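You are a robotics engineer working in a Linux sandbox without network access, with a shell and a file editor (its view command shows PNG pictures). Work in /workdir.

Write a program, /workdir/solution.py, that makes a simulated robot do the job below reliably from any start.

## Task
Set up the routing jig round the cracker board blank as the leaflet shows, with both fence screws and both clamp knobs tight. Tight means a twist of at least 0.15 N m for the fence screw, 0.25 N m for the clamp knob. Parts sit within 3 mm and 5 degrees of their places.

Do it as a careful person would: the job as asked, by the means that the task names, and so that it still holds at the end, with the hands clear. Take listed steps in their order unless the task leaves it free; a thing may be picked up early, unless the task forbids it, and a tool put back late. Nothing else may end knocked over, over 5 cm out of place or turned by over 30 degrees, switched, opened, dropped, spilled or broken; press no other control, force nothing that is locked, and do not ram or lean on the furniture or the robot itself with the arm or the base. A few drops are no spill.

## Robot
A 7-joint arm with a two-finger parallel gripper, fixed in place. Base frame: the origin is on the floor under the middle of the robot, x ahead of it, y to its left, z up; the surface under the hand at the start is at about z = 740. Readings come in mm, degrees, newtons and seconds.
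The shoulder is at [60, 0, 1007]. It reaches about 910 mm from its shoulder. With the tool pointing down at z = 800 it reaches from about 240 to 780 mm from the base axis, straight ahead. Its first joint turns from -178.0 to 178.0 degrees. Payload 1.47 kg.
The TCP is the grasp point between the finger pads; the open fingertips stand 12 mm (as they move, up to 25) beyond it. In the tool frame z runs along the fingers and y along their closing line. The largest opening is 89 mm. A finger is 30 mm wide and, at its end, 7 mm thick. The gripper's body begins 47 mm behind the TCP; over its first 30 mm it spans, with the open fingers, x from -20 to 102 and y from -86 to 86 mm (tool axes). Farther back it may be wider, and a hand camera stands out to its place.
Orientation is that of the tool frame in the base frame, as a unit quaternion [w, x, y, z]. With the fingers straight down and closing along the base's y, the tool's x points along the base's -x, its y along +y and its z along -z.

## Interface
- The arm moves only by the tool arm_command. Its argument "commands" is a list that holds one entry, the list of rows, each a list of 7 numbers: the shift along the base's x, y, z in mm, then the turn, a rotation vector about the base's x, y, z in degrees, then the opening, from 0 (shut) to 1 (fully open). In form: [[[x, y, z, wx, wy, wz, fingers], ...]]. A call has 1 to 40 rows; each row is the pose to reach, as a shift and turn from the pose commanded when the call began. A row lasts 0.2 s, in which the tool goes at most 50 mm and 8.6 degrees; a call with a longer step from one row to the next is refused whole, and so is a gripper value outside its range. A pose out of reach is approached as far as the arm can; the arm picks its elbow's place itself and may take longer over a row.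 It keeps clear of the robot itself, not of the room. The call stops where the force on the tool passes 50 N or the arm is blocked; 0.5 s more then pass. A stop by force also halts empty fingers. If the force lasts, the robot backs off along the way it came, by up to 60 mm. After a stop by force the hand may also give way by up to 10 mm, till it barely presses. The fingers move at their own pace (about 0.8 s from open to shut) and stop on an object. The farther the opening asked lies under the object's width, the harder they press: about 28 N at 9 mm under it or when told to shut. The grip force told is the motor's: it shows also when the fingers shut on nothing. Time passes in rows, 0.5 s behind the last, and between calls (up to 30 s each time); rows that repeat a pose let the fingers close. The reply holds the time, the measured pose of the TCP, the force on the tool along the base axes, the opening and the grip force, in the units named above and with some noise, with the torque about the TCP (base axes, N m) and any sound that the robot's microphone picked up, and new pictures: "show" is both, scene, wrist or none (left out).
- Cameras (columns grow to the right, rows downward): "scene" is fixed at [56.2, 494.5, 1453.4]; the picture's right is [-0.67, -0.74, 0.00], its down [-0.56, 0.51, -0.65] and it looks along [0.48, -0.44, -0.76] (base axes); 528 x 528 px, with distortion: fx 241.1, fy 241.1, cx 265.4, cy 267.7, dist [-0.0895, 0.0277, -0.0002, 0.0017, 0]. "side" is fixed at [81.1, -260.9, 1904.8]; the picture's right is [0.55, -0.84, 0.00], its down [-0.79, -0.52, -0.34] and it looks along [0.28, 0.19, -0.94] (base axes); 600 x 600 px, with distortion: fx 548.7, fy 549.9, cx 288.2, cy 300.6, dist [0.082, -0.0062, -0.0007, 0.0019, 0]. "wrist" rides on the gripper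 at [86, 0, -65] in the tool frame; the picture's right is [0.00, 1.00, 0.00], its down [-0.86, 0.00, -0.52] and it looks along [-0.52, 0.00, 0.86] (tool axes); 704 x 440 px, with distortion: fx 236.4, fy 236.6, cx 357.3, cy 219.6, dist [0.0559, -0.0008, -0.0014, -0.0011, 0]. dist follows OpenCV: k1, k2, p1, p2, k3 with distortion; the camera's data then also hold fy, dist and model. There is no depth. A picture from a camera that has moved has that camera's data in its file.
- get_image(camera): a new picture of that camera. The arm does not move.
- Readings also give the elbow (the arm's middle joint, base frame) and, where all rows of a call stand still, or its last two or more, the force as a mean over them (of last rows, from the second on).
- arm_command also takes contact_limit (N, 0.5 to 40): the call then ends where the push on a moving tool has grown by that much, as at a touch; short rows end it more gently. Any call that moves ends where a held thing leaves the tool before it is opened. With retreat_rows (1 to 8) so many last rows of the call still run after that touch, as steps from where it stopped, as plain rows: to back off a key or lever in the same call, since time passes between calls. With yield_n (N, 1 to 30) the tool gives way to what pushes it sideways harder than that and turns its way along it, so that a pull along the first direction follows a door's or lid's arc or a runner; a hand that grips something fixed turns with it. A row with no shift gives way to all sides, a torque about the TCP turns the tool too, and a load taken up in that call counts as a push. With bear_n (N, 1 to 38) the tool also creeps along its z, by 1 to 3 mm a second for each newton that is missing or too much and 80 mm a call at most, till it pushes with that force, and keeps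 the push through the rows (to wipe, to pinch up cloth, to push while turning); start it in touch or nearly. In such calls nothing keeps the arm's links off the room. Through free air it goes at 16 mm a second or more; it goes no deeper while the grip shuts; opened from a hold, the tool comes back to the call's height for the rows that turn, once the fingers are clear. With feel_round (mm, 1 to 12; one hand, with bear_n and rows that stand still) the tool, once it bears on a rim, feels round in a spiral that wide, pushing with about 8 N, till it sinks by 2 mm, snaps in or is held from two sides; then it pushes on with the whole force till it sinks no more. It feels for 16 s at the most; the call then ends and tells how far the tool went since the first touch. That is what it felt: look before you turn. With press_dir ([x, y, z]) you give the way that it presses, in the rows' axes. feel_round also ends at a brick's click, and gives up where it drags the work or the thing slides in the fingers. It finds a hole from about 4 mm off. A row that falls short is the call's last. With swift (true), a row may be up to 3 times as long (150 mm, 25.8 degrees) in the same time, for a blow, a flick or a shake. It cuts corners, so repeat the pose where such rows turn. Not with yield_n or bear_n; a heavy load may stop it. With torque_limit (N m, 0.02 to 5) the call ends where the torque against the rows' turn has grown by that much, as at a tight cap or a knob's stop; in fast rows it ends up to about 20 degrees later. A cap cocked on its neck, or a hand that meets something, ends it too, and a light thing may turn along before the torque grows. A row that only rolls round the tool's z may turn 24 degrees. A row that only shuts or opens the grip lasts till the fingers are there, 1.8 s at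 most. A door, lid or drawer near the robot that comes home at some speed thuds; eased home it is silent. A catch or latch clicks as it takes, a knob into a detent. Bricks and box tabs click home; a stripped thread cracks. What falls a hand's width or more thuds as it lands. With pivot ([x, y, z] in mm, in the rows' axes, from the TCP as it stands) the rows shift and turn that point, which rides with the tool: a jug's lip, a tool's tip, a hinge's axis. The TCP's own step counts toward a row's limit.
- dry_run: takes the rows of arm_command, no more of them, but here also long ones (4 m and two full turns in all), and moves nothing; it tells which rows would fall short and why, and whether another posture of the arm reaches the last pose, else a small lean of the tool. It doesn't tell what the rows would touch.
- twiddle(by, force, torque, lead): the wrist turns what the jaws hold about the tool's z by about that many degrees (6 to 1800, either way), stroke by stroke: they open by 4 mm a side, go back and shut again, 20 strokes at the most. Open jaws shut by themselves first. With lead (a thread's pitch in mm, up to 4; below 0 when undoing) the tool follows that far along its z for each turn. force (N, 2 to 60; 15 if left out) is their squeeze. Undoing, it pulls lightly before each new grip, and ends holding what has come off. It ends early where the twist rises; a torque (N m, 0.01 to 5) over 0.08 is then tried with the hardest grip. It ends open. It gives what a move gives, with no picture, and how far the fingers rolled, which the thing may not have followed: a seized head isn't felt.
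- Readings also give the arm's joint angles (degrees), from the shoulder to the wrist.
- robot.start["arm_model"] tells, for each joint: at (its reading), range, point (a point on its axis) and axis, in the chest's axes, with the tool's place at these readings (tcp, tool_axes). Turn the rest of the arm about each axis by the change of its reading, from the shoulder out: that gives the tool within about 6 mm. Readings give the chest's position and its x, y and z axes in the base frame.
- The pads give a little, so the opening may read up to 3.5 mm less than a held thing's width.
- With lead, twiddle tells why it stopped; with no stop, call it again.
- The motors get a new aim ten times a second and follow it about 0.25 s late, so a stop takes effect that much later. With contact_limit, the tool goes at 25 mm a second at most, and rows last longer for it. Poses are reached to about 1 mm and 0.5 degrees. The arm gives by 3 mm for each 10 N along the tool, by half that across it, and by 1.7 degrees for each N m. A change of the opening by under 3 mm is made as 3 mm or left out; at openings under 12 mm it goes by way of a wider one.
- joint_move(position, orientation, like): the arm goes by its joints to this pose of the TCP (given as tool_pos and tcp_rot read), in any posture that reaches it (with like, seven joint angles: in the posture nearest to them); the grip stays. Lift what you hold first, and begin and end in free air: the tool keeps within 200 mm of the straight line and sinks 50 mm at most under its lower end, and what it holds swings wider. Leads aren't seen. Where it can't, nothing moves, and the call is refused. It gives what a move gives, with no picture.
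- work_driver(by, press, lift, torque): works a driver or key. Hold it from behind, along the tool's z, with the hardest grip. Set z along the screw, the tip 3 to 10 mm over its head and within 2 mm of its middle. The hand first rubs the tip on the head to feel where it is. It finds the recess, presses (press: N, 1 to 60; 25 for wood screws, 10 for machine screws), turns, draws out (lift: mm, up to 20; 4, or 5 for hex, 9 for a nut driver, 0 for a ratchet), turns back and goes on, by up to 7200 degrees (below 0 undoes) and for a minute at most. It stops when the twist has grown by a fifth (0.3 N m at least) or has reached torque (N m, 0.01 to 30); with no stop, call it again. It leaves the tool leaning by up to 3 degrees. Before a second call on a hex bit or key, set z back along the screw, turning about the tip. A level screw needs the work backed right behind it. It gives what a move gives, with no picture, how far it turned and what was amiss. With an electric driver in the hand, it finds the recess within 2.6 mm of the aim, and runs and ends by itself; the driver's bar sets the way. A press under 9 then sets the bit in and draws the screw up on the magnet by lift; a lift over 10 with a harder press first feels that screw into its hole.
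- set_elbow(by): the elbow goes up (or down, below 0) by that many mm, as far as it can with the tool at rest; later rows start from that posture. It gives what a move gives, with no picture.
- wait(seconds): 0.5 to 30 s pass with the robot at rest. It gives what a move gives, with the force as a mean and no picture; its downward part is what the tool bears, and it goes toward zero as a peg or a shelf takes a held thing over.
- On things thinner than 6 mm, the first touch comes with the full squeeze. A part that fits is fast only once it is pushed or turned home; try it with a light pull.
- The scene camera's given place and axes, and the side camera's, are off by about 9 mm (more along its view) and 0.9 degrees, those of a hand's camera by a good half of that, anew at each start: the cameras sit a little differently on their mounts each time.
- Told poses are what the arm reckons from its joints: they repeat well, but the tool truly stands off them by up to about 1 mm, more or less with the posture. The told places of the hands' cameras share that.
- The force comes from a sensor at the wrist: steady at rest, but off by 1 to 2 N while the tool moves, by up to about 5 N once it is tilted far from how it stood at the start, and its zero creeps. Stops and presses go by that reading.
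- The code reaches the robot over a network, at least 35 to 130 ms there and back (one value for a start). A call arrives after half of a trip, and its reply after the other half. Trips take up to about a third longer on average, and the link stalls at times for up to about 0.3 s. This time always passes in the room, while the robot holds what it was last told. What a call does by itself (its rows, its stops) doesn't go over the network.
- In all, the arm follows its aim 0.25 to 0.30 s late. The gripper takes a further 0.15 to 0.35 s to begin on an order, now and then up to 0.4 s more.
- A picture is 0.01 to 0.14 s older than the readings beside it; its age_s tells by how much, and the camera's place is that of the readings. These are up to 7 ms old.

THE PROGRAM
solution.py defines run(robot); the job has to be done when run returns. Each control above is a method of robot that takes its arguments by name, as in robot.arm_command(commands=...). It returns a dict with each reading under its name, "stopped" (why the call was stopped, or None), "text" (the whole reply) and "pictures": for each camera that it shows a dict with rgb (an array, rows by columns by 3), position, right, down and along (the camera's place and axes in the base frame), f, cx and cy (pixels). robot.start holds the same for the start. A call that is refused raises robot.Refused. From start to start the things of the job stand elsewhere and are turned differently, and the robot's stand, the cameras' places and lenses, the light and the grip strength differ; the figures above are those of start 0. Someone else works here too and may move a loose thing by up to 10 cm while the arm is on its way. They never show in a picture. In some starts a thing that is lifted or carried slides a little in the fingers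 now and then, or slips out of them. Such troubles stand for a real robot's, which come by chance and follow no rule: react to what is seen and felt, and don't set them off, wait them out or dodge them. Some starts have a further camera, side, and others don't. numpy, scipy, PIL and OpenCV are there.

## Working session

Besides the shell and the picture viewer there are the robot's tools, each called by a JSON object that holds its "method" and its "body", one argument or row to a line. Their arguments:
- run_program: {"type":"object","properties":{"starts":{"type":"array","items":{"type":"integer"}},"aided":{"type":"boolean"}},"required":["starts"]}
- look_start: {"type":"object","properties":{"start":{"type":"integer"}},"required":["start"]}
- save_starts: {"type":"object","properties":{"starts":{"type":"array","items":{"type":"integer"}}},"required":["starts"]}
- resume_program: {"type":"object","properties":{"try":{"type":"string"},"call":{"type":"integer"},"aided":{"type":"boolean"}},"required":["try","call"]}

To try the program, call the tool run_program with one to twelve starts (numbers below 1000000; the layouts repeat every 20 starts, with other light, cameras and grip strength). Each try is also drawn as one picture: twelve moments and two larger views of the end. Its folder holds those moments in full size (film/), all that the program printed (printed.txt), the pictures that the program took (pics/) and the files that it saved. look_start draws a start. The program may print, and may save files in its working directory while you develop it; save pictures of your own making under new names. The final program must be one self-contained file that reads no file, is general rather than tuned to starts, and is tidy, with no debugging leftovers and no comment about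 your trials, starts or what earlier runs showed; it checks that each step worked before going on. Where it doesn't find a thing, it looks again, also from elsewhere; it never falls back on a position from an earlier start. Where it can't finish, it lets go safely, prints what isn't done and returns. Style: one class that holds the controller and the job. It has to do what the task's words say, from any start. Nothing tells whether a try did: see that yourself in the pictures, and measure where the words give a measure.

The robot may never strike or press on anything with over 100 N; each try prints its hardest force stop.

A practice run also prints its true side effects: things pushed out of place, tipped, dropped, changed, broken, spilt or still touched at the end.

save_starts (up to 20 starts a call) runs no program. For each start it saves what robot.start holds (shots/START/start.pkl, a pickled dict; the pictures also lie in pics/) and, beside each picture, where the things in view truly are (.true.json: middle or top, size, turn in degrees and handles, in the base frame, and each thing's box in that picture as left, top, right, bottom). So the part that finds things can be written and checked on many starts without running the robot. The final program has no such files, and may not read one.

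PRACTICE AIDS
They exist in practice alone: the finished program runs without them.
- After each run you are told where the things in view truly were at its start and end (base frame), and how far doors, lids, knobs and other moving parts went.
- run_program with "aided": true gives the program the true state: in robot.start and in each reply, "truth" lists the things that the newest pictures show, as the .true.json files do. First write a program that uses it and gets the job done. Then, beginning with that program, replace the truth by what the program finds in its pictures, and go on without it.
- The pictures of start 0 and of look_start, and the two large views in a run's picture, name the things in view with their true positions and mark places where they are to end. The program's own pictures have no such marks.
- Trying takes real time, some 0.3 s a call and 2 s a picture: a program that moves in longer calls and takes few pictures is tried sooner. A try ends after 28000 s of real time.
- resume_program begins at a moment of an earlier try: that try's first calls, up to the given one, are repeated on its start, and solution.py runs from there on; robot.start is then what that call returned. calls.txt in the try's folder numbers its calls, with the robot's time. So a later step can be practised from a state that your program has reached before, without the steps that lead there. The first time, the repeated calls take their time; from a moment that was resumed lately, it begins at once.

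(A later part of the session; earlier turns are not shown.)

```bash
cd /workdir && wc -l dev/jig.py && sed -n 1,420p dev/jig.py
```

```text
1446 dev/jig.py
"""Set up the routing jig round the cracker board blank, in the order of the leaflet.

The hand camera finds the jig's base by its holes and is calibrated on them. Each part is
proposed by its colour, measured by fitting the edges of its model in several views, taken
with a planned grip, felt into its seat and checked there by eye. Lengths are in mm and
angles in degrees. The jig's frame has its origin in the middle of the base's top, x along
the base and y away from the robot.
"""
import itertools
import re
from types import SimpleNamespace as Record

import cv2
import numpy as np
from scipy import ndimage
from scipy.optimize import least_squares
from scipy.spatial.transform import Rotation


def disc(radius, x=0, y=0, lobes=0):
    """An outline as (x, y, half length, half width, corner radius, height of six lobes)."""
    return x, y, radius, radius, radius, lobes


def slab(length, width, corner=0, x=0, y=0):
    return x, y, length / 2, width / 2, corner, 0


def turn(axis, angle):
    return Rotation.from_euler(axis, angle, degrees=True).as_matrix()


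def rotvec(matrix):
    return Rotation.from_matrix(matrix).as_rotvec(degrees=True)


def rotation(vector):
    return Rotation.from_rotvec(vector, degrees=True).as_matrix()


def angle_between(first, second):
    return np.linalg.norm(rotvec(first @ second.T))


def wrap(angle, period=360):
    return (angle + period / 2) % period - period / 2


def bearing(vector):
    return np.degrees(np.arctan2(vector[1], vector[0]))


def slope(vector):
    """The angle of a unit vector from the vertical."""
    return np.degrees(np.arccos(np.clip(vector[2], -1, 1)))


def ramp(value, zero, one):
    return np.clip((value - zero) / (one - zero), 0, 1)


def sample(image, pixels, mode=cv2.INTER_LINEAR):
    return cv2.remap(image, pixels.astype(np.float32), None, mode, borderMode=cv2.BORDER_REPLICATE)


UP = np.array([0.0, 0.0, 1.0])
DOWNWARD = np.diag([1.0, -1.0, -1.0])
FULL_OPENING = 89.0
THREAD_PITCH = 1.25

BASE_HOLES = np.array([(-210, -15, 0), (210, -15, 0), (-148.5, -15, 0), (-90, -55.5, 0),
                       (90, -55.5, 0), (-45, 57, 0), (45, 57, 0)], float)
BASE_HOLE_RADII = (5.4, 5.4, 5.4, 5.4, 5.4, 7.0, 7.0)
# The heights of the table, the parts boards, the base, the blank and the seated template.
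LEVELS = (-20, -11, 0, 20, 32)

# A shape is a stack of layers: (bottom, top, outline, holes...). Parts are gripped by the first.
SHAPES = {
    "fence": [(-10, 10, slab(210, 52, 2), disc(4.5, -85, -12), disc(4.5, 85, -12),
               disc(4.5, -45, 13.5), disc(4.5, 45, 13.5))],
    "blank": [(-10, 10, slab(280, 64, 1))],
    "template": [(-6, 6, slab(280, 113, 5), slab(220, 42, 14, 0, -5.5),
                  disc(4.5, -85, 41), disc(4.5, 85, 41))],
    "bar": [(-8, 8, slab(104, 28, 5), disc(4.4))],
    "knob": [(-1, 13, disc(19.1, lobes=3.3), disc(4.3)), (-13, -1, disc(10.7), disc(4.3))],
    "post": [(-9.5, 22.5, disc(11)), (-22.5, -9.5, disc(5))],
    "peg": [(-1, 14, disc(7.7)), (-14, -1, disc(5))],
    "screw": [(9, 17, disc(6.3)), (-17, 9, disc(3.6))],
    "socket": [(-6.5, 6.5, disc(11), disc(5))],
    "key": [(-9, 9, slab(76, 20, 4)), (-87, -9, disc(3.2))],
    "key holder": [(0, 41, disc(11), disc(5))],
    "spacers": [(-18, -6, slab(280, 113))],
    "leaflet foot": [(0, 2, slab(420, 24))],
    "leaflet": [(0, 305, slab(440, 160, 0, 0, 75))],
    "base": [(-20, 0, slab(464, 190, 10), *(disc(5.4, x, y) for x, y, _ in BASE_HOLES))],
    "fittings": [(0, 66, disc(4, -176, -15)), (0, 66, disc(4, 176, -15)), (0, 35, disc(4, -85, 31.5)),
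                 (0, 35, disc(4, 85, 31.5)), (0, 20, slab(18, 50, 0, 149.5, -15))],
    "table": [(-60, -20, slab(3000, 3000))],
    "beside the table": [(-60, 170, slab(400, 2000, 0, -835, 0))],
}

# What is looked for: its colour, how many there are, the turn after which it looks the same
# (0 if it is round), the tilts at which it can rest, and the step of the search in yaw.
LOOKS = {
    "fence": Record(tint="red", count=1, period=360, rests=(0,), step=3),
    "blank": Record(tint="beech", count=1, period=180, rests=(0,), step=3),
    "template": Record(tint="ply", count=1, period=360, rests=(0,), step=3),
    "key": Record(tint="orange", count=1, period=180, rests=(0,), step=10),
    "bar": Record(tint="blue", count=2, period=180, rests=(0,), step=6),
    "knob": Record(tint="dark", count=2, period=60, rests=(0, 55, 90, 180), step=12),
    "post": Record(tint="white", count=2, period=0, rests=(0, 90, 180), step=15),
    "peg": Record(tint="brass", count=3, period=0, rests=(0, 90, 180), step=20),
    "screw": Record(tint="dark", count=2, period=0, rests=(0, 83), step=15),
    "socket": Record(tint="brown", count=7, period=0, rests=(0,), step=360),
    "leaflet foot": Record(tint="paper", count=1, period=180, rests=(0,), step=3),
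}
SCANNED = [kind for kind in LOOKS if kind != "leaflet foot"]
DOUBTFUL, SURE = 0.25, 0.42  # scores of a fit

# How a part is handled, in its own frame: the middle (y) and width of what is gripped, the
# height that the fingers must stay above once it rests in its seat, how far it travels from
# first meeting the seat to resting there, and how much of that it may fall when it is let go.
HANDLING = {
    "fence": Record(middle=0, width=52, ledge=-10, travel=35, fall=0),
    "screw": Record(middle=0, width=13, ledge=4, travel=21, fall=12),
    "peg": Record(middle=0, width=16, ledge=-1, travel=13, fall=8),
    "blank": Record(middle=0, width=64, ledge=10, travel=20, fall=13),
    "template": Record(middle=36, width=41, ledge=-6, travel=15, fall=6),
    "post": Record(middle=0, width=22, ledge=-9.5, travel=13, fall=8),
    "bar": Record(middle=0, width=28, ledge=-20, travel=34, fall=0),
    "knob": Record(middle=0, width=39, ledge=-20, travel=11, fall=0),
    "key": Record(middle=0, width=20, ledge=-40, travel=41, fall=0),
}
# Threaded parts: how far they sink while they are turned home, how far above their middle the
# fingertips stay when they are home, and the twist to end on in N m.
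THREADS = {"screw": Record(sink=5, tips=10.3, torque=0.32), "knob": Record(sink=7, tips=-4, torque=0.42)}

# The leaflet's steps: the part and where its middle ends, in the jig's frame.
STEPS = [
    ("fence", (0, 43.5, 10)), ("screw", (45, 57, 11)), ("screw", (-45, 57, 11)),
    ("peg", (-148.5, -15, 1)), ("peg", (-90, -55.5, 1)), ("peg", (90, -55.5, 1)),
    ("blank", (0, -15, 10)), ("template", (0, -9.5, 26)),
    ("post", (-210, -15, 9.5)), ("post", (210, -15, 9.5)),
    ("bar", (-176, -15, 40)), ("bar", (176, -15, 40)),
    ("knob", (-176, -15, 61)), ("knob", (176, -15, 61)),
]


class Stuck(Exception):
    """The job cannot go on."""


class JigSetter:
    """The controller of the arm and the job that it does."""

    def __init__(self, robot):
        self.robot = robot
        self.note(robot.start)
        self.opening = min(self.width / FULL_OPENING, 1.0)
        model, chest = robot.start["arm_model"], np.array(robot.start["chest position"])
        axes = np.array(model["axis"], float)
        self.arm = Record(at=np.array(model["at"]), range=np.array(model["range"]),
                          points=np.array(model["point"]) + chest,
                          axes=axes / np.linalg.norm(axes, axis=1, keepdims=True),
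                          tcp=np.array(model["tcp"]) + chest, R=np.array(model["tool_axes"]).T)
        self.shoulder = self.arm.points[1]
        self.mount = np.zeros(6)  # the hand camera's shift and turn from its told place
        self.cast = None          # the colour of the base, which other colours are judged by
        self.jig = None           # the base, whose pose is the jig's frame
        self.floors = []          # surfaces that things lie on
        self.things = []          # everything else that stands about
        self.gripped = 0.0        # the opening at which the fingers closed on that part
        self.held = None          # the part in the hand, posed in the tool's frame
        self.dead_ends = []       # sightings that a close look did not bear out
        self.bad_holds = []       # grips that did not bring their part to its goal
        self.cache = {}

    # ------------------------------------------------------------------ shapes

    @staticmethod
    def thing(kind, p, R, layers=None):
        return Record(kind=kind, p=np.array(p, float), R=R, layers=layers or SHAPES[kind],
                      seated=False, score=0.0, fresh=True)

    @staticmethod
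    def outline_distance(outline, x, y):
        cx, cy, length, width, corner, lobes = outline
        u, v = abs(x - cx) - length + corner, abs(y - cy) - width + corner
        d = np.hypot(np.maximum(u, 0), np.maximum(v, 0)) + np.minimum(np.maximum(u, v), 0) - corner
        return d + lobes * np.cos(6 * np.arctan2(y, x)) if lobes else d

    def distance(self, thing, points):
        """The signed distance of points from a thing."""
        local = (points - thing.p) @ thing.R
        x, y, z = local[..., 0], local[..., 1], local[..., 2]
        nearest = np.inf
        for bottom, top, outline, *holes in thing.layers:
            side = self.outline_distance(outline, x, y)
            for hole in holes:
                side = np.maximum(side, -self.outline_distance(hole, x, y))
            face = np.maximum(bottom - z, z - top)
            outside = np.hypot(np.maximum(side, 0), np.maximum(face, 0))
            nearest = np.minimum(nearest, outside + np.minimum(np.maximum(side, face), 0))
        return nearest

    def solid(self, kind):
        """Points that fill a part, in its own frame."""
        if ("solid", kind) not in self.cache:
            layers = SHAPES[kind]
            length, width = (layers[0][2][i] + layers[0][2][5] for i in (2, 3))
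            step = np.clip(length / 30, 1, 2.5)
            spans = (-length, length), (-width, width), (layers[-1][0], layers[0][1])
            axes = [np.linspace(a, b, int((b - a) / step) + 2) for a, b in spans]
            grid = np.stack(np.meshgrid(*axes), -1).reshape(-1, 3)
            self.cache["solid", kind] = grid[self.distance(self.thing(kind, 0, np.eye(3)), grid) < 0.1]
        return self.cache["solid", kind]

    def contour(self, outline):
        """Evenly spaced points on an outline, and its outward normals at and between them."""
        rays = np.exp(1j * np.linspace(0, 2 * np.pi, 4000))
        middle = complex(*outline[:2])
        inner, outer = np.zeros(4000), np.full(4000, outline[2] + outline[3] + 5.0)
        for _ in range(18):
            radius = (inner + outer) / 2
            line = middle + radius * rays
            outside = self.outline_distance(outline, line.real, line.imag) > 0
            inner, outer = np.where(outside, inner, radius), np.where(outside, radius, outer)
        run = np.r_[0, np.cumsum(abs(np.diff(line)))]
        count = int(run[-1] / np.clip(outline[2] / 25, 1, 3))

        def at(shift):
            return np.interp((np.arange(count) + shift) * run[-1] / count, run, line, period=run[-1])

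        chords = [at(shift + 0.2) - at(shift - 0.2) for shift in (0, -0.5, 0.5)]
        return [np.c_[q.real, q.imag, np.zeros(count)] for q in [at(0)] + [-1j * c / abs(c) for c in chords]]

    def edges(self, kind):
        """A part's edge points: place, tangent, both faces' normals, is a rim, is a hole's."""
        if ("edges", kind) not in self.cache:
            rows = []
            for bottom, top, *outlines in SHAPES[kind]:
                for index, outline in enumerate(outlines):
                    points, normal, before, after = self.contour(outline)
                    one, hole = np.ones((len(points), 1)), index > 0
                    for z, face in ((bottom, -UP), (top, UP)):
                        rows.append(np.hstack([points + z * UP, np.cross(UP, normal), one * face,
                                               -normal if hole else normal, one, one * hole]))
                    for z in [] if hole else np.arange(bottom + 1, top - 0.5, np.clip(outline[2] / 25, 1, 3)):
                        rows.append(np.hstack([points + z * UP, one * UP, before, after, 0 * one, 0 * one]))
            rows = np.vstack(rows)
            beside = rows[:, :3] + 0.3 * (rows[:, 6:9] + rows[:, 9:12])
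            self.cache["edges", kind] = rows[self.distance(self.thing(kind, 0, np.eye(3)), beside) > 0.2]
        return self.cache["edges", kind]

    def underside(self, kind, R):
        """How far a part's lowest point lies under its middle."""
        return -(self.edges(kind)[:, :3] @ R[2]).min()

    @staticmethod
    def tip(width):
        """How far the fingertips stand beyond the TCP."""
        return np.sqrt(55 ** 2 - (width / 2 - 8.5) ** 2) - 30

    def finger_boxes(self, width):
        tip, half = self.tip(width), width / 2
        links = ((15, half, half + 7.5, tip - 20, tip), (15, half, half + 16, tip - 40, tip - 20),
                 (18, half, half + 33, tip - 67, tip - 40), (20, 0, half + 42, -95, -44))
        return [((-x, x), (side * y0, side * y1), (z0, z1)) for x, y0, y1, z0, z1 in links for side in (1, -1)]

    def hand(self, width):
        """Points on the hand in the tool's frame, each with the room that it should keep."""
        key = "hand", round(width)
        if key not in self.cache:
            boxes = self.finger_boxes(round(width)) + [
                ((-22, 22), (-52, 52), (-77, -47)), ((-38, 38), (-52, 52), (-150, -77)),
                ((20, 103), (-25, 25), (-110, -47)), ((-50, 50), (-50, 50), (-300, -150))]
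            steps = (4, 4, 6, 6, 9, 9, 9, 9, 9, 10, 9, 25)
            rooms = (0, 0, 1.5, 1.5, 4, 4, 4, 4, 4, 6, 6, 15)
            rows = []
            for box, step, room in zip(boxes, steps, rooms):
                axes = [np.linspace(a, b, int(abs(b - a) / step) + 2) for a, b in box]
                grid = np.stack(np.meshgrid(*axes), -1).reshape(-1, 3)
                skin = grid[(abs(grid[:, :, None] - np.array(box)) < 1e-6).any((1, 2))]
                rows.append(np.c_[skin, np.full(len(skin), room)])
            self.cache[key] = np.vstack(rows)
        return self.cache[key]

    def room(self, p, R, width, things, load=None):
        """The least spare room between the hand, with its load, and the things."""
        body = self.hand(width)
        if load is not None:
            points = load.p + self.solid(load.kind)[::7] @ load.R.T
            body = np.vstack([body, np.c_[points, np.zeros(len(points))]])
        points, least = p + body[:, :3] @ R.T, 50.0
        middle = p - 60 * R[:, 2]
        for thing in things:
            if self.distance(thing, middle) < 260:
                least = min(least, (self.distance(thing, points) - body[:, 3]).min())
        return least

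    def top(self, part):
        return part.p[2] + self.underside(part.kind, -part.R)

    def rise_over(self, part, p, R, width):
        """How far the hand has to rise from a pose to stand well clear above a part."""
        return max(self.top(part) + 22 - (p + self.hand(width)[:, :3] @ R.T)[:, 2].min(), 30)

    def on_jig(self, x, y, z=0.0):
        return self.jig.p + self.jig.R @ (x, y, z)

    # ------------------------------------------------------------------ the arm

    def note(self, reply):
        self.reply = reply
        self.p = np.array(reply["tool_pos"], float)
        self.R = Rotation.from_quat(np.roll(reply["tcp_rot"], -1)).as_matrix()
        self.joints = np.array(reply["joint angles"], float)
        self.width = reply["width"]
        self.force = np.array(reply["wrist_force"], float)
        return reply

    def forward(self, joints):
        """The tool's pose and Jacobian at these joint angles."""
        turns = Rotation.from_rotvec(self.arm.axes * (joints - self.arm.at)[:, None], degrees=True)
        R, shift, axes, points = np.eye(3), np.zeros(3), [], []
        for axis, point, step in zip(self.arm.axes, self.arm.points, turns.as_matrix()):
            axes.append(R @ axis)
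            points.append(R @ point + shift)
            shift, R = shift + R @ (point - step @ point), R @ step
        p, axes = R @ self.arm.tcp + shift, np.array(axes)
        return p, R @ self.arm.R, np.vstack([np.cross(axes, p - points).T, 200 * axes.T])

    @staticmethod
    def attitude(yaw, tilt):
        """The tool pointing down with its camera toward yaw; a tilt above 0 lowers the camera."""
        return turn("z", yaw) @ turn("y", tilt) @ DOWNWARD

    def wrist_turn(self, p, R):
        """The tool's yaw, counted from the direction in which the arm reaches out."""
        return wrap(bearing(R[:, 1]) + 90 - bearing(p - self.shoulder))

    def inverse(self, p, R):
        """The joint angles for a pose with the elbow up, or None if it is out of easy reach."""
        joints = np.array([bearing(p - self.shoulder), 0, 0, 110, 0, 70, -self.wrist_turn(p, R)])
        free = [0, 1, 3, 4, 5, 6]
        for _ in range(15):
            at, axes, jacobian = self.forward(joints)
            error = np.r_[p - at, 200 * np.radians(rotvec(R @ axes.T))]
            if np.linalg.norm(error) < 0.5:
                spare = np.minimum(joints - self.arm.range[:, 0], self.arm.range[:, 1] - joints)
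                return joints if (spare > (10, 10, 0, 24, 10, 10, 20)).all() and joints[5] > 8 else None
            jacobian = jacobian[:, free]
            step = np.degrees(np.linalg.solve(jacobian.T @ jacobian + 25 * np.eye(6), jacobian.T @ error))
            joints[free] += step * min(1, 30 / abs(step).max())
        return None

    def follow(self, poses, **options):
        """Runs through poses, one to a row; tells whether the last one was reached."""
        size = 40 if "contact_limit" in options else 20
        for first in range(0, len(poses), size):
            part = poses[first:first + size]
            rows = [[float(n) for n in (*(p - self.p), *rotvec(R @ self.R.T), self.opening)] for p, R in part]
            self.note(self.robot.arm_command(commands=[rows], **options))
            if self.reply["stopped"] or np.linalg.norm(self.p - part[-1][0]) > 4:
                return False
        return True

    def line(self, start, end, step):
        """Poses along a straight line, with the wrist turning the way that its joint allows."""
        (p0, R0), (p1, R1) = start, end
        yaw0, yaw1 = (bearing(p - self.shoulder) + self.wrist_turn(p, R) for p, R in (start, end))
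        if np.linalg.norm(rotvec(R1 @ R0.T)) < 20:
            yaw1 = yaw0 + wrap(yaw1 - yaw0)
        rest = turn("z", -yaw0) @ R0
        lean = rotvec(turn("z", -yaw1) @ R1 @ rest.T)
        count = int(max(np.linalg.norm(p1 - p0) / step, np.hypot(yaw1 - yaw0, np.linalg.norm(lean)) / 7)) + 1
        return [(p0 + f * (p1 - p0), turn("z", yaw0 + f * (yaw1 - yaw0))
                 @ Rotation.from_rotvec(f * lean, degrees=True).as_matrix() @ rest)
                for f in np.arange(1, count + 1) / count]

    def glide(self, p, R=None, step=25.0, **options):
        return self.follow(self.line((self.p, self.R), (p, self.R if R is None else R), step), **options)

    def settle(self, p, R):
        """Goes to a nearby pose as exactly as the arm can."""
        for _ in range(4):
            if np.linalg.norm(self.p - p) < 0.3 and np.linalg.norm(rotvec(R @ self.R.T)) < 0.25:
                break
            self.follow(self.line((self.p, self.R), (p, R), 15) + [(p, R)])

    def feel(self, p, R, force=4.0, step=1.5):
        """Creeps to a pose, or till it touches something; tells how far short it stopped."""
        self.glide(p, R, step, contact_limit=force)
        return np.linalg.norm(self.p - p)

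    def grip(self, width):
        self.opening = float(np.clip(width / FULL_OPENING, 0, 1))
        self.follow([(self.p, self.R)] * 2)

    def fly(self, p, R):
        """Goes to a pose by the joints, round or over what is in the way; tells whether it did."""
        things = self.things + self.floors
        need = min(12.0, self.room(self.p, self.R, self.width, things, self.held) - 2,
                   self.room(p, R, self.width, things, self.held) - 2)

        def lifted(at, axes, lift):
            inward = (self.shoulder - at) * (1, 1, 0)
            return at + lift * (UP + inward * ramp(np.linalg.norm(inward), 420, 600) / 700), axes

        def free(first, last):
            shares = np.linspace(0, 1, int(abs(last - first).max() / 3) + 2)
            poses = (self.forward(first + f * (last - first))[:2] for f in shares)
            return all(self.room(*pose, self.width, things, self.held) >= need for pose in poses)

        for lifts in ((0, 0), (60, 0), (0, 60), (60, 60), (130, 130), (220, 220)):
            poses = [lifted(*pose, lift) for pose, lift in zip(((self.p, self.R), (p, R)), lifts) if lift]
            poses.append((p, R))
            postures = [self.inverse(*pose) for pose in poses]
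            if any(joints is None for joints in postures):
                continue
```

```bash
cd /workdir && sed -n 420,860p dev/jig.py
```

```text
                continue
            if not all(map(free, [self.joints] + postures, postures)):
                continue
            try:
                for (at, axes), joints in zip(poses, postures):
                    quaternion = np.roll(Rotation.from_matrix(axes).as_quat(), 1)
                    self.note(self.robot.joint_move(position=at.tolist(), orientation=quaternion.tolist(),
                                                    like=joints.tolist()))
                    if self.reply["stopped"]:
                        return False
                return True
            except self.robot.Refused:
                continue
        return False

    def carry(self, p, R):
        """Takes the held part to a pose along straight lines, no higher than it has to."""
        things = self.things + self.floors
        start = self.p, self.R
        need = min(12.0, self.room(*start, self.width, things, self.held) - 1,
                   self.room(p, R, self.width, things, self.held) - 1)
        ends = [self.jig.R.T @ (at - self.jig.p) for at in (self.p, p)]
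        for height, detour in itertools.product(np.arange(0, 200, 12) + max(self.p[2], p[2]), (False, True)):
            corners = [(np.r_[self.p[:2], height], self.R), (np.r_[p[:2], height], R), (p, R)]
            if detour:
                corners.insert(1, (np.r_[self.on_jig(0.8 * ends[0][0], -30)[:2], height], self.R))
            poses = sum((self.line(a, b, 30) for a, b in zip([start] + corners, corners)), [])
            if all(self.room(*pose, self.width, things, self.held) >= need for pose in poses) and all(
                    np.linalg.norm(at - 247 * axes[:, 2] - self.shoulder) < 722 for at, axes in poses):
                if self.follow(poses):
                    return True
                break
        return self.holding() and self.fly(p, R)

    def holding(self):
        return self.held is not None and self.width > 0.6 * self.gripped

    # ------------------------------------------------------------------ pictures

    def snap(self):
        """A picture from the hand camera with what is needed to measure in it."""
        reply = self.note(self.robot.arm_command(commands=[[[0, 0, 0, 0, 0, 0, self.opening]]], show="wrist"))
        picture = reply["pictures"]["wrist"]
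        view = Record(rgb=np.asarray(picture["rgb"], np.float32), p=self.p, R=self.R, width=self.width,
                      told_eye=np.array(picture["position"], float),
                      told_axes=np.array([picture[axis] for axis in ("right", "down", "along")], float),
                      f=np.array([picture["f"], picture["fy"]]), centre=np.array([picture["cx"], picture["cy"]]),
                      dist=np.array(picture["dist"], float))
        self.aim(view)
        if self.cast is not None:
            self.prepare(view)
        return view

    def aim(self, view):
        view.eye = view.told_eye + self.mount[:3] @ view.told_axes
        view.axes = Rotation.from_rotvec(self.mount[3:], degrees=True).as_matrix() @ view.told_axes

    @staticmethod
    def project(view, points):
        local = (points - view.eye) @ view.axes.T
        flat = np.clip(local[..., :2] / np.maximum(local[..., 2:], 1e-3), -2.2, 2.2)
        x, y = flat[..., 0], flat[..., 1]
        k1, k2, p1, p2, k3 = view.dist
        r2 = x * x + y * y
        gain = 1 + r2 * (k1 + r2 * (k2 + r2 * k3))
        return np.stack([x * gain + 2 * p1 * x * y + p2 * (r2 + 2 * x * x),
                         y * gain + 2 * p2 * x * y + p1 * (r2 + 2 * y * y)], -1) * view.f + view.centre

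    @staticmethod
    def in_picture(view, pixels):
        return ((pixels > 4) & (pixels < np.array(view.rgb.shape[1::-1]) - 5)).all(-1)

    @staticmethod
    def plane(middle, R, half_length, half_width, cell):
        x, y = np.meshgrid(np.arange(-half_length, half_length + 1e-6, cell),
                           np.arange(-half_width, half_width + 1e-6, cell))
        return middle + np.stack([x, y, 0 * x], -1) @ R.T

    def prepare(self, view):
        """Adds the colour maps to a view, and the mask of what the fingers leave open."""
        logs = np.log(cv2.GaussianBlur(view.rgb, (0, 0), 0.7) + 6)
        red, blue = (logs[..., i] - logs[..., 1] - cast for i, cast in zip((0, 2), self.cast))

        def near(r, b, zero, one):
            return ramp(np.hypot(red - r, blue - b), zero, one)

        def spread(image):
            small = cv2.resize(image, None, fx=0.25, fy=0.25, interpolation=cv2.INTER_AREA)
            return cv2.resize(cv2.GaussianBlur(small, (0, 0), 7), image.shape[::-1])

        green, wood, grey = near(-0.18, 0.14, 0.08, 0.04), near(0.05, -0.07, 0.15, 0.09), near(-0.12, 0.22, 0.24, 0.14)
        ground = np.maximum(green, wood) + 1e-3
        light = logs[..., 1] - spread(logs[..., 1] * ground) / spread(ground)
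        gleam = ramp(light, 0.1, 0.25) * ramp(blue + 2 * red, -0.15, -0.25) * ramp(blue, 0.12, 0.05)
        tints = {
            "green": green,
            "paper": grey,
            "dark": grey * ramp(light, -0.3, -0.55),
            "white": grey * ramp(light, -0.4, -0.2) * ramp(red, -0.24, -0.19)
            * np.maximum(ramp(red + blue, -0.01, 0.05), ramp(light, 0.12, 0.25)),
            "blue": ramp(blue - red, 0.45, 0.62),
            "red": ramp(red + 0.6 * blue, 0.42, 0.52),
            "brass": np.maximum(ramp(blue + 1.2 * red, -0.15, -0.3), gleam) * ramp(red, 0.45, 0.35),
            "beech": near(0.23, -0.1, 0.13, 0.07),
            "ply": wood * ramp(light, -0.3, -0.1),
            "brown": near(0.17, -0.2, 0.25, 0.15) * ramp(light, -0.05, -0.25),
            "orange": ramp(red, 0.16, 0.26) * ramp(light, -0.9, -0.6),
        }
        view.tints = {name: tint.astype(np.float32) for name, tint in tints.items()}
        view.smooth = cv2.GaussianBlur(view.rgb, (0, 0), 0.6)
        mask = np.zeros(view.rgb.shape[:2], np.uint8)
        mask[1:-25, 1:-1] = 1
        for box in self.finger_boxes(view.width):
            corners = self.project(view, view.p + np.array(list(itertools.product(*box))) @ view.R.T)
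            cv2.fillConvexPoly(mask, cv2.convexHull(corners.round().astype(np.int32)), 0)
        view.open = cv2.erode(mask, np.ones((5, 5))).astype(np.float32)

    def view_pose(self, target, yaw, tilt, distance, raised=0.0):
        """The tool's pose that shows a target at a distance, raised above the picture's middle."""
        R = self.attitude(yaw, tilt)
        sight = R @ turn("y", raised - 31) @ UP
        return Record(p=target - distance * sight - R @ (86, 0, -65), R=R, sight=sight, distance=distance)

    def look_at(self, target, count, wide=False, ignore=None):
        """Pictures of a place from directions that tell its position well."""
        self.grip(0)
        distances = (230, 270, 320) if wide else (170, 205, 250, 310)
        options, out = [], bearing(target - self.shoulder)
        screens = [thing for thing in self.things if thing is not ignore]
        for yaw, tilt, raised in itertools.product(range(-120, 121, 30), (0, -20, -40), (4, 22)):
            for distance in distances:
                pose = self.view_pose(target, out + yaw, tilt, distance, raised)
                if pose.p[2] > self.jig.p[2] + 85 and self.room(pose.p, pose.R, 0, self.things) > 14:
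                    pose.joints = self.inverse(pose.p, pose.R)
                    ray = target - np.arange(25, 140, 5)[:, None] * pose.sight
                    hidden = any(self.distance(thing, ray).min() < 6 for thing in screens)
                    pose.weight = (0.1 if hidden else 1.0) * (1 + tilt / 150 - raised / 100) * (200 / distance) ** 2
                    options += [] if pose.joints is None else [pose]
                    break

        def doubt(poses):
            known = sum(pose.weight * (np.eye(3) - np.outer(pose.sight, pose.sight)) for pose in poses)
            return np.trace(np.linalg.inv(known + 0.02 * np.eye(3)))

        def way(pose):
            return abs(pose.joints - self.joints).max()

        views, taken = [], []
        while options and len(views) < count:
            chosen = []
            while len(chosen) < min(count - len(views), len(options)):
                chosen.append(min((pose for pose in options if not any(pose is c for c in chosen)),
                                  key=lambda pose: doubt(taken + chosen + [pose]) * (1 + way(pose) / 2000)))
            pose = min(chosen, key=way)
            options = [other for other in options if other is not pose]
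            if self.fly(pose.p, pose.R):
                taken.append(pose)
                views.append(self.snap())
        return views

    # ------------------------------------------------------------------ the base

    def dark_spots(self, view, grid):
        """How much each cell of a 2 mm grid looks like a hole."""
        pixels = self.project(view, grid)
        grey = cv2.GaussianBlur(np.log(sample(view.rgb.mean(2), pixels) + 8), (0, 0), 0.8)
        spots = cv2.morphologyEx(grey, cv2.MORPH_BLACKHAT, cv2.getStructuringElement(cv2.MORPH_ELLIPSE, (11, 11)))
        return cv2.GaussianBlur(spots * self.in_picture(view, pixels), (0, 0), 1.2)

    def match_base(self, view, height):
        """How many of the base's holes a view shows in their pattern, and the base's pose."""
        grid = self.plane(np.r_[view.eye[:2], height], np.eye(3), 520, 520, 2)
        dark = self.dark_spots(view, grid)
        peaks = (dark == ndimage.maximum_filter(dark, 9)) & (dark > 0.25)
        spots = grid[peaks][np.argsort(-dark[peaks])[:150]] @ (1, 1j, 0)
        holes, best = BASE_HOLES @ (1, 1j, 0), (0.0, None)
        for a, b in ((3, 4), (0, 1), (2, 4)):
            turns = (spots[None] - spots[:, None]) / (holes[b] - holes[a])
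            for i, j in np.argwhere(abs(abs(turns) - 1) < 0.07):
                middle = spots[i] - turns[i, j] * holes[a]
                misses = abs((middle + turns[i, j] * holes)[:, None] - spots).min(1)
                count = np.exp(-(misses / 5) ** 2).sum()
                if count > best[0]:
                    R = turn("z", np.angle(turns[i, j], deg=True))
                    best = count, self.thing("base", (middle.real, middle.imag, height), R)
        return best

    def find_base(self):
        """Looks down on the table from high up till the base shows."""
        self.grip(0)
        height, out = self.shoulder[2] - 247, bearing(self.p - self.shoulder)
        best = 0.0, None
        for reach, side in itertools.product((340, 460), sorted((-15, 15, 45, -45), key=lambda a: abs(a - out))):
            p = self.shoulder + turn("z", side) @ (reach, 0, 75)
            if self.fly(p, self.attitude(side, -25)):
                best = max(best, self.match_base(self.snap(), height), key=lambda match: match[0])
            if best[0] > 6.2:
                break
        if best[0] < 5.2:
            raise Stuck("the jig's base was not found")
        self.place_base(best[1])

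    def place_base(self, base):
        self.jig = base
        self.floors = [base, self.thing("table", base.p, base.R)]
        self.things = [self.thing(kind, base.p, base.R) for kind in ("fittings", "beside the table")]

    def hole_pixel(self, view, middle, radius, search):
        """Where a hole of the base, expected about there, lies in a view; None if it is unclear."""
        grid = self.plane(middle, np.eye(3), search + 10, search + 10, 0.5)
        pixels = self.project(view, grid)
        if not self.in_picture(view, pixels).all():
            return None
        grey = view.rgb[..., 2].copy() if radius > 6 else view.rgb.mean(2)
        patch = np.log(sample(grey, pixels) + 8)
        blob = (cv2.GaussianBlur(patch, (0, 0), 6) - cv2.GaussianBlur(patch, (0, 0), 12))[20:-20, 20:-20]
        middle = grid[20:-20, 20:-20].reshape(-1, 3)[blob.argmin()].copy()
        angles = np.linspace(0, 2 * np.pi, 48, endpoint=False)
        spokes = np.c_[np.cos(angles), np.sin(angles), 0 * angles]
        for span in (3, 1.5, 1.5):
            radii = radius + np.arange(-span, span, 0.1)
            profiles = sample(grey, self.project(view, middle + spokes[:, None] * radii[:, None]), cv2.INTER_CUBIC)
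            rim = radii[ndimage.gaussian_filter1d(profiles, 4, axis=1, order=1, mode="nearest").argmax(1)]
            fit = least_squares(lambda x: x[2] + spokes[:, :2] @ x[:2] - rim, [0, 0, radius],
                                loss="cauchy", f_scale=0.2)
            middle[:2] += fit.x[:2]
        sharp = np.percentile(abs(fit.fun), 80) < 0.4 and abs(fit.x[2] - radius) < 1
        return self.project(view, middle) if sharp else None

    def pattern_shift(self, view):
        """By how much the base's holes appear displaced in a view."""
        dark = np.minimum(self.dark_spots(view, self.plane(self.jig.p, self.jig.R, 260, 110, 2)), 0.7)
        votes = sum(dark[round(35 + y / 2):, round(110 + x / 2):][:41, :41] for x, y, _ in BASE_HOLES)
        row, column = np.unravel_index(ndimage.gaussian_filter(votes, 1).argmax(), votes.shape)
        return self.jig.R @ (2 * column - 40, 2 * row - 40, 0)

    def calibrate(self):
        """Measures the base's pose and the camera's mount together, on the base's holes."""
        views, away = [], bearing(self.jig.R[:, 1])
        for x, yaw, tilt in ((-90, -110, 0), (110, -80, 18), (-100, -50, -30), (0, -25, 15), (0, 0, -15),
                             (100, 50, -30), (0, 70, -40), (-110, 80, 18), (90, 110, 0)):
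            pose = self.view_pose(self.on_jig(x, -15), away + yaw, tilt, 250, 5)
            if self.fly(pose.p, pose.R):
                views.append(self.snap())

        def holes(x):
            return x[6:9] + BASE_HOLES @ turn("z", x[9]).T

        def misses(x):
            self.mount = x[:6]
            for view in views:
                self.aim(view)
            places = holes(x)
            return np.ravel([self.project(view, places[i]) - pixel for view, i, pixel in seen])

        x = np.r_[self.mount, self.jig.p, bearing(self.jig.R[:, 0])]
        for search in (5, 2):
            seen = [(view, i, self.hole_pixel(view, hole, BASE_HOLE_RADII[i], search)) for view in views
                    for i, hole in enumerate(holes(x) + (self.pattern_shift(view) if search > 2 else 0))]
            seen = [entry for entry in seen if entry[2] is not None]
            if len(seen) < 12:
                raise Stuck("the base's holes were not seen well enough")
            x = least_squares(misses, x, loss="soft_l1", f_scale=0.3).x
            error = np.median(abs(misses(x)))
        if error > 0.6:
            raise Stuck("the hand camera could not be calibrated")
        self.place_base(self.thing("base", x[6:9], turn("z", x[9])))
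        colours = []
        for view in views:
            pixels = self.project(view, self.plane(self.jig.p, self.jig.R, 130, 40, 10))
            colours.append(sample(view.rgb, pixels)[self.in_picture(view, pixels) & (pixels[..., 1] < 250)])
        colours = np.vstack(colours)
        logs = np.log(colours[colours[:, 0] <= max(235, np.percentile(colours[:, 0], 10))] + 6)
        self.cast = np.median(logs[:, ::2] - logs[:, 1:2], 0)
        for view in views:
            self.prepare(view)
        return views

    # ------------------------------------------------------------------ finding parts

    def tint_map(self, views, tint, grid):
        """How much of a colour the views agree on at each point of a grid."""
        total = weight = 0
        for view in views:
            pixels = self.project(view, grid)
            share = sample(view.open, pixels) * ramp(np.linalg.norm(grid - view.eye, axis=-1), 650, 350)
            total, weight = total + share * sample(view.tints[tint], pixels), weight + share
        return (total / np.maximum(weight, 1)).astype(np.float32)

    def stencils(self, kind, tilt, cell):
        """For each yaw of a resting part: its turn, and a filter that answers to its footprint."""
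        if ("stencils", kind, tilt) not in self.cache:
            look, found = LOOKS[kind], []
            period = 360 if tilt % 180 else look.period or look.step
            for yaw in np.arange(0, period, look.step):
                R = turn("z", yaw) @ turn("y", tilt)
                cells = (self.solid(kind) @ R[:2].T / cell).round().astype(int)
                half = abs(cells).max(0) + 4
                mask = np.zeros(2 * half[::-1] + 1, np.float32)
                mask[cells[:, 1] + half[1], cells[:, 0] + half[0]] = 1
                ring = cv2.dilate(mask, cv2.getStructuringElement(cv2.MORPH_ELLIPSE, (7, 7))) - mask
                found.append((R, mask / mask.sum() - 0.8 * ring / ring.sum()))
            self.cache["stencils", kind, tilt] = found
        return self.cache["stencils", kind, tilt]

    def propose(self, kind, views, middle, span, levels):
        """Rough poses of a kind of part that rests on one of the levels, within a span of a place."""
        length = SHAPES[kind][0][2][2]
        cell, rim = (3.0 if length > 30 else 1.5), max(length, 25) + 12
        grid = self.plane(middle * (1, 1, 0), self.jig.R, span[0] + rim, span[1] + rim, cell)
        maps, guesses = {}, []
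        for tilt in LOOKS[kind].rests:
            stencils = self.stencils(kind, tilt, cell)
            lift = self.underside(kind, stencils[0][0])
            bulk = stencils[0][0][2, 2] * np.mean(SHAPES[kind][0][:2])
            best, choice = np.zeros(grid.shape[:2]), np.zeros(grid.shape[:2] + (2,))
            for level in levels:
                height = 3 * round((self.jig.p[2] + level + lift + bulk) / 3)
                if height not in maps:
                    maps[height] = self.tint_map(views, LOOKS[kind].tint, grid + height * UP)
                for index, (_, stencil) in enumerate(stencils if maps[height].max() > 0.3 else []):
                    answer = cv2.filter2D(maps[height], -1, stencil, borderType=cv2.BORDER_CONSTANT)
                    choice[answer > best] = index, self.jig.p[2] + level + lift
                    best = np.maximum(best, answer)
            within = (abs((grid - middle) @ self.jig.R)[..., :2] <= span).all(-1)
            peaks = np.argwhere((best == ndimage.maximum_filter(best, 7)) & (best > 0.22) & within)
            for row, column in peaks[np.argsort(-best[tuple(peaks.T)])][:2 * LOOKS[kind].count + 2]:
                index, height = choice[row, column]
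                guesses.append(self.thing(kind, grid[row, column] + height * UP, self.jig.R @ stencils[int(index)][0]))
        if LOOKS[kind].period == 360:
            guesses += [self.thing(kind, guess.p, turn("z", 180) @ guess.R) for guess in guesses]
        return guesses

    def visible_edges(self, part, view, screens):
        """The edge points of a part that a view shows, and which of them are its silhouette."""
        edges = self.edges(part.kind)
        points = part.p + edges[:, :3] @ part.R.T
        sight = view.eye - points
        sight /= np.linalg.norm(sight, axis=1, keepdims=True)
        first, second = (((edges[:, i:i + 3] @ part.R.T) * sight).sum(1) > 0 for i in (6, 9))
        silhouette = first != second
        keep = np.nonzero(silhouette | (first & (edges[:, 12] > 0)))[0]
        keep = keep[sample(view.open, self.project(view, points[keep])[None])[0] > 0.99]
        rays = points[keep, None] + sight[keep, None] * np.geomspace(1, 110, 18)[:, None]
        clear = np.ones(len(keep), bool)
        for thing in [part] + screens if len(keep) else []:
            clear &= self.distance(thing, rays).min(1) > -0.25
        return edges[keep[clear]], silhouette[keep[clear]]

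    def probe_edges(self, part, view, edges, silhouette, reach):
        """Seeks each edge point's edge in the picture, across it and within about reach."""
        points = part.p + edges[:, :3] @ part.R.T
        pixel = np.linalg.norm(view.eye - points, axis=1) / view.f[0]
        across = np.cross(view.eye - points, edges[:, 3:6] @ part.R.T)
        outward = (across * ((edges[:, 6:9] + edges[:, 9:12]) @ part.R.T)).sum(1)
        across *= (np.where(outward < 0, -1, 1) / (np.linalg.norm(across, axis=1) + 1e-9))[:, None]
        half = int(2 * reach / pixel.mean()) + 7
        steps = np.arange(-half, half + 1) / 2
        start = self.project(view, points)
        lines = start[:, None] + (self.project(view, points + across * pixel[:, None]) - start)[:, None] * steps[:, None]
        colour, tint = sample(view.smooth, lines, cv2.INTER_CUBIC), sample(view.tints[LOOKS[part.kind].tint], lines)
        strength = np.linalg.norm(colour[:, 4:-2] - colour[:, 2:-4], axis=2) / (colour[:, 3:-3].mean(2) + 60)
        outer = silhouette & (edges[:, 13] == 0)
        merit = np.sqrt(strength) * np.where(outer[:, None], np.clip(0.4 + tint[:, :-6] - tint[:, 6:], 0.05, 1), 0.5)
        merit *= np.exp(-0.5 * (steps[3:-3] * pixel[:, None] / reach) ** 2)
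        peak = (strength[:, 1:-1] >= strength[:, :-2]) & (strength[:, 1:-1] > strength[:, 2:])
        row, best = np.arange(len(points)), (merit[:, 1:-1] * peak).argmax(1)
        a, b, c = (strength[row, best + i] for i in range(3))
        offset = steps[best + 4] + 0.25 * np.clip((a - c) / np.minimum(a - 2 * b + c, -1e-6), -1, 1)
        trust = ramp(b, 0.015, 0.06) * peak[row, best]
        return points, across, offset * pixel, trust, pixel, tint[:, half - 5], silhouette

    def refine(self, guess, views, reaches=(5, 4, 3, 2, 1.5, 1.2), slack=(8, 8, 8, 12, 12, 12), frame=None):
        """Fits a part's edges to the views; slack is how far it may shift and turn in a frame."""
        part = self.thing(guess.kind, guess.p, guess.R)
        extent = SHAPES[part.kind][0][2][2] + 70
        screens = [thing for thing in self.things + self.floors
                   if thing is not guess and self.distance(thing, part.p) < extent]
        axes = np.kron(np.eye(2), np.eye(3) if frame is None else frame)
        stiffness = axes @ np.diag(1 / np.r_[slack[:3], np.radians(slack[3:])] ** 2) @ axes.T
        for index, reach in enumerate(reaches):
            if index % 2 == 0:
                seen = [(view, *self.visible_edges(part, view, screens)) for view in views]
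                seen = [entry for entry in seen if entry[2].sum() > 8]
            if not seen:
                return part
            found = zip(*(self.probe_edges(part, *entry, reach) for entry in seen))
            points, across, offset, trust, pixel, tint, silhouette = map(np.concatenate, found)
            lever = np.c_[across, np.cross(points - part.p, across)]
            drift = np.r_[part.p - guess.p, np.radians(rotvec(part.R @ guess.R.T))]
            step = np.zeros(6)
            for _ in range(4):
                weight = trust / pixel ** 2 / (1 + ((offset - lever @ step) / (0.35 * reach)) ** 2)
                step = np.linalg.solve(lever.T @ (lever * weight[:, None]) + stiffness,
                                       lever.T @ (weight * offset) - stiffness @ drift)
            part.p, part.R = part.p + step[:3], Rotation.from_rotvec(step[3:]).as_matrix() @ part.R
        agreement = trust * np.exp(-((offset - lever @ step) / (0.4 + 0.6 * pixel)) ** 2)
        shown = ramp(silhouette.sum() * 1.0 / len(views), 5, 25)
        part.score = agreement[silhouette].mean() * np.sqrt(tint[silhouette].mean()) * shown
        return part

    @staticmethod
    def at_rest(part):
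        """The nearest turn in which a part can rest on level ground."""
        tilt, hinge = slope(part.R[:, 2]), np.cross(UP, part.R[:, 2]) + 1e-9
        rest = min(LOOKS[part.kind].rests, key=lambda angle: abs(angle - tilt))
        return rotation((rest - tilt) * hinge / np.linalg.norm(hinge)) @ part.R

    def measure(self, guess, views):
        """Fits a thing freely; a small one is then tried as resting on a level surface."""
        free = self.refine(guess, views)
        R = self.at_rest(free)
        if free.score < DOUBTFUL or SHAPES[free.kind][0][2][2] > 60 or angle_between(R, free.R) > 16:
            return free
        rise = min(self.jig.p[2] + np.array(LEVELS) + self.underside(free.kind, R) - free.p[2], key=abs)
        rested = self.refine(self.thing(free.kind, free.p + (abs(rise) < 4) * rise * UP, R), views, (2, 1.5, 1.2),
                             (8, 8, 0.05 if abs(rise) < 4 else 8, 0.1, 0.1, 12))
        return rested if rested.score > 0.9 * free.score else free

    def overlaps(self, part, other):
        if part.kind == other.kind and np.linalg.norm(part.p - other.p) < 14:
            return True
        points = part.p + self.solid(part.kind)[::11] @ part.R.T
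        return (self.distance(other, points) < (-1 if other.kind in LOOKS else -3)).mean() > 0.12

    def scan(self, views, middle, span, kinds):
        """Brings what is known of the loose things within a span of a place up to date."""
        seated = [thing.kind for thing in self.things if thing.seated]
        levels = LEVELS[:3 + ("fence" in seated) + ("template" in seated)]
        for kind in kinds:
            count = LOOKS[kind].count - seated.count(kind)
            if count == 0:
                continue
            old = [thing for thing in self.loose(kind) if (abs((thing.p - middle) @ self.jig.R)[:2] <= span).all()]
            self.forget(*old)
            heights = LEVELS[1:2] if kind in ("key", "socket") else levels
            fits = [self.measure(guess, views) for guess in old + self.propose(kind, views, middle, span, heights)]
            for thing in old:
                thing.score, thing.fresh = min(0.85 * thing.score, SURE), False
            for fit in sorted(fits + old, key=lambda fit: -fit.score):
                rivals = [thing for thing in self.things + self.floors if self.overlaps(fit, thing)]
```

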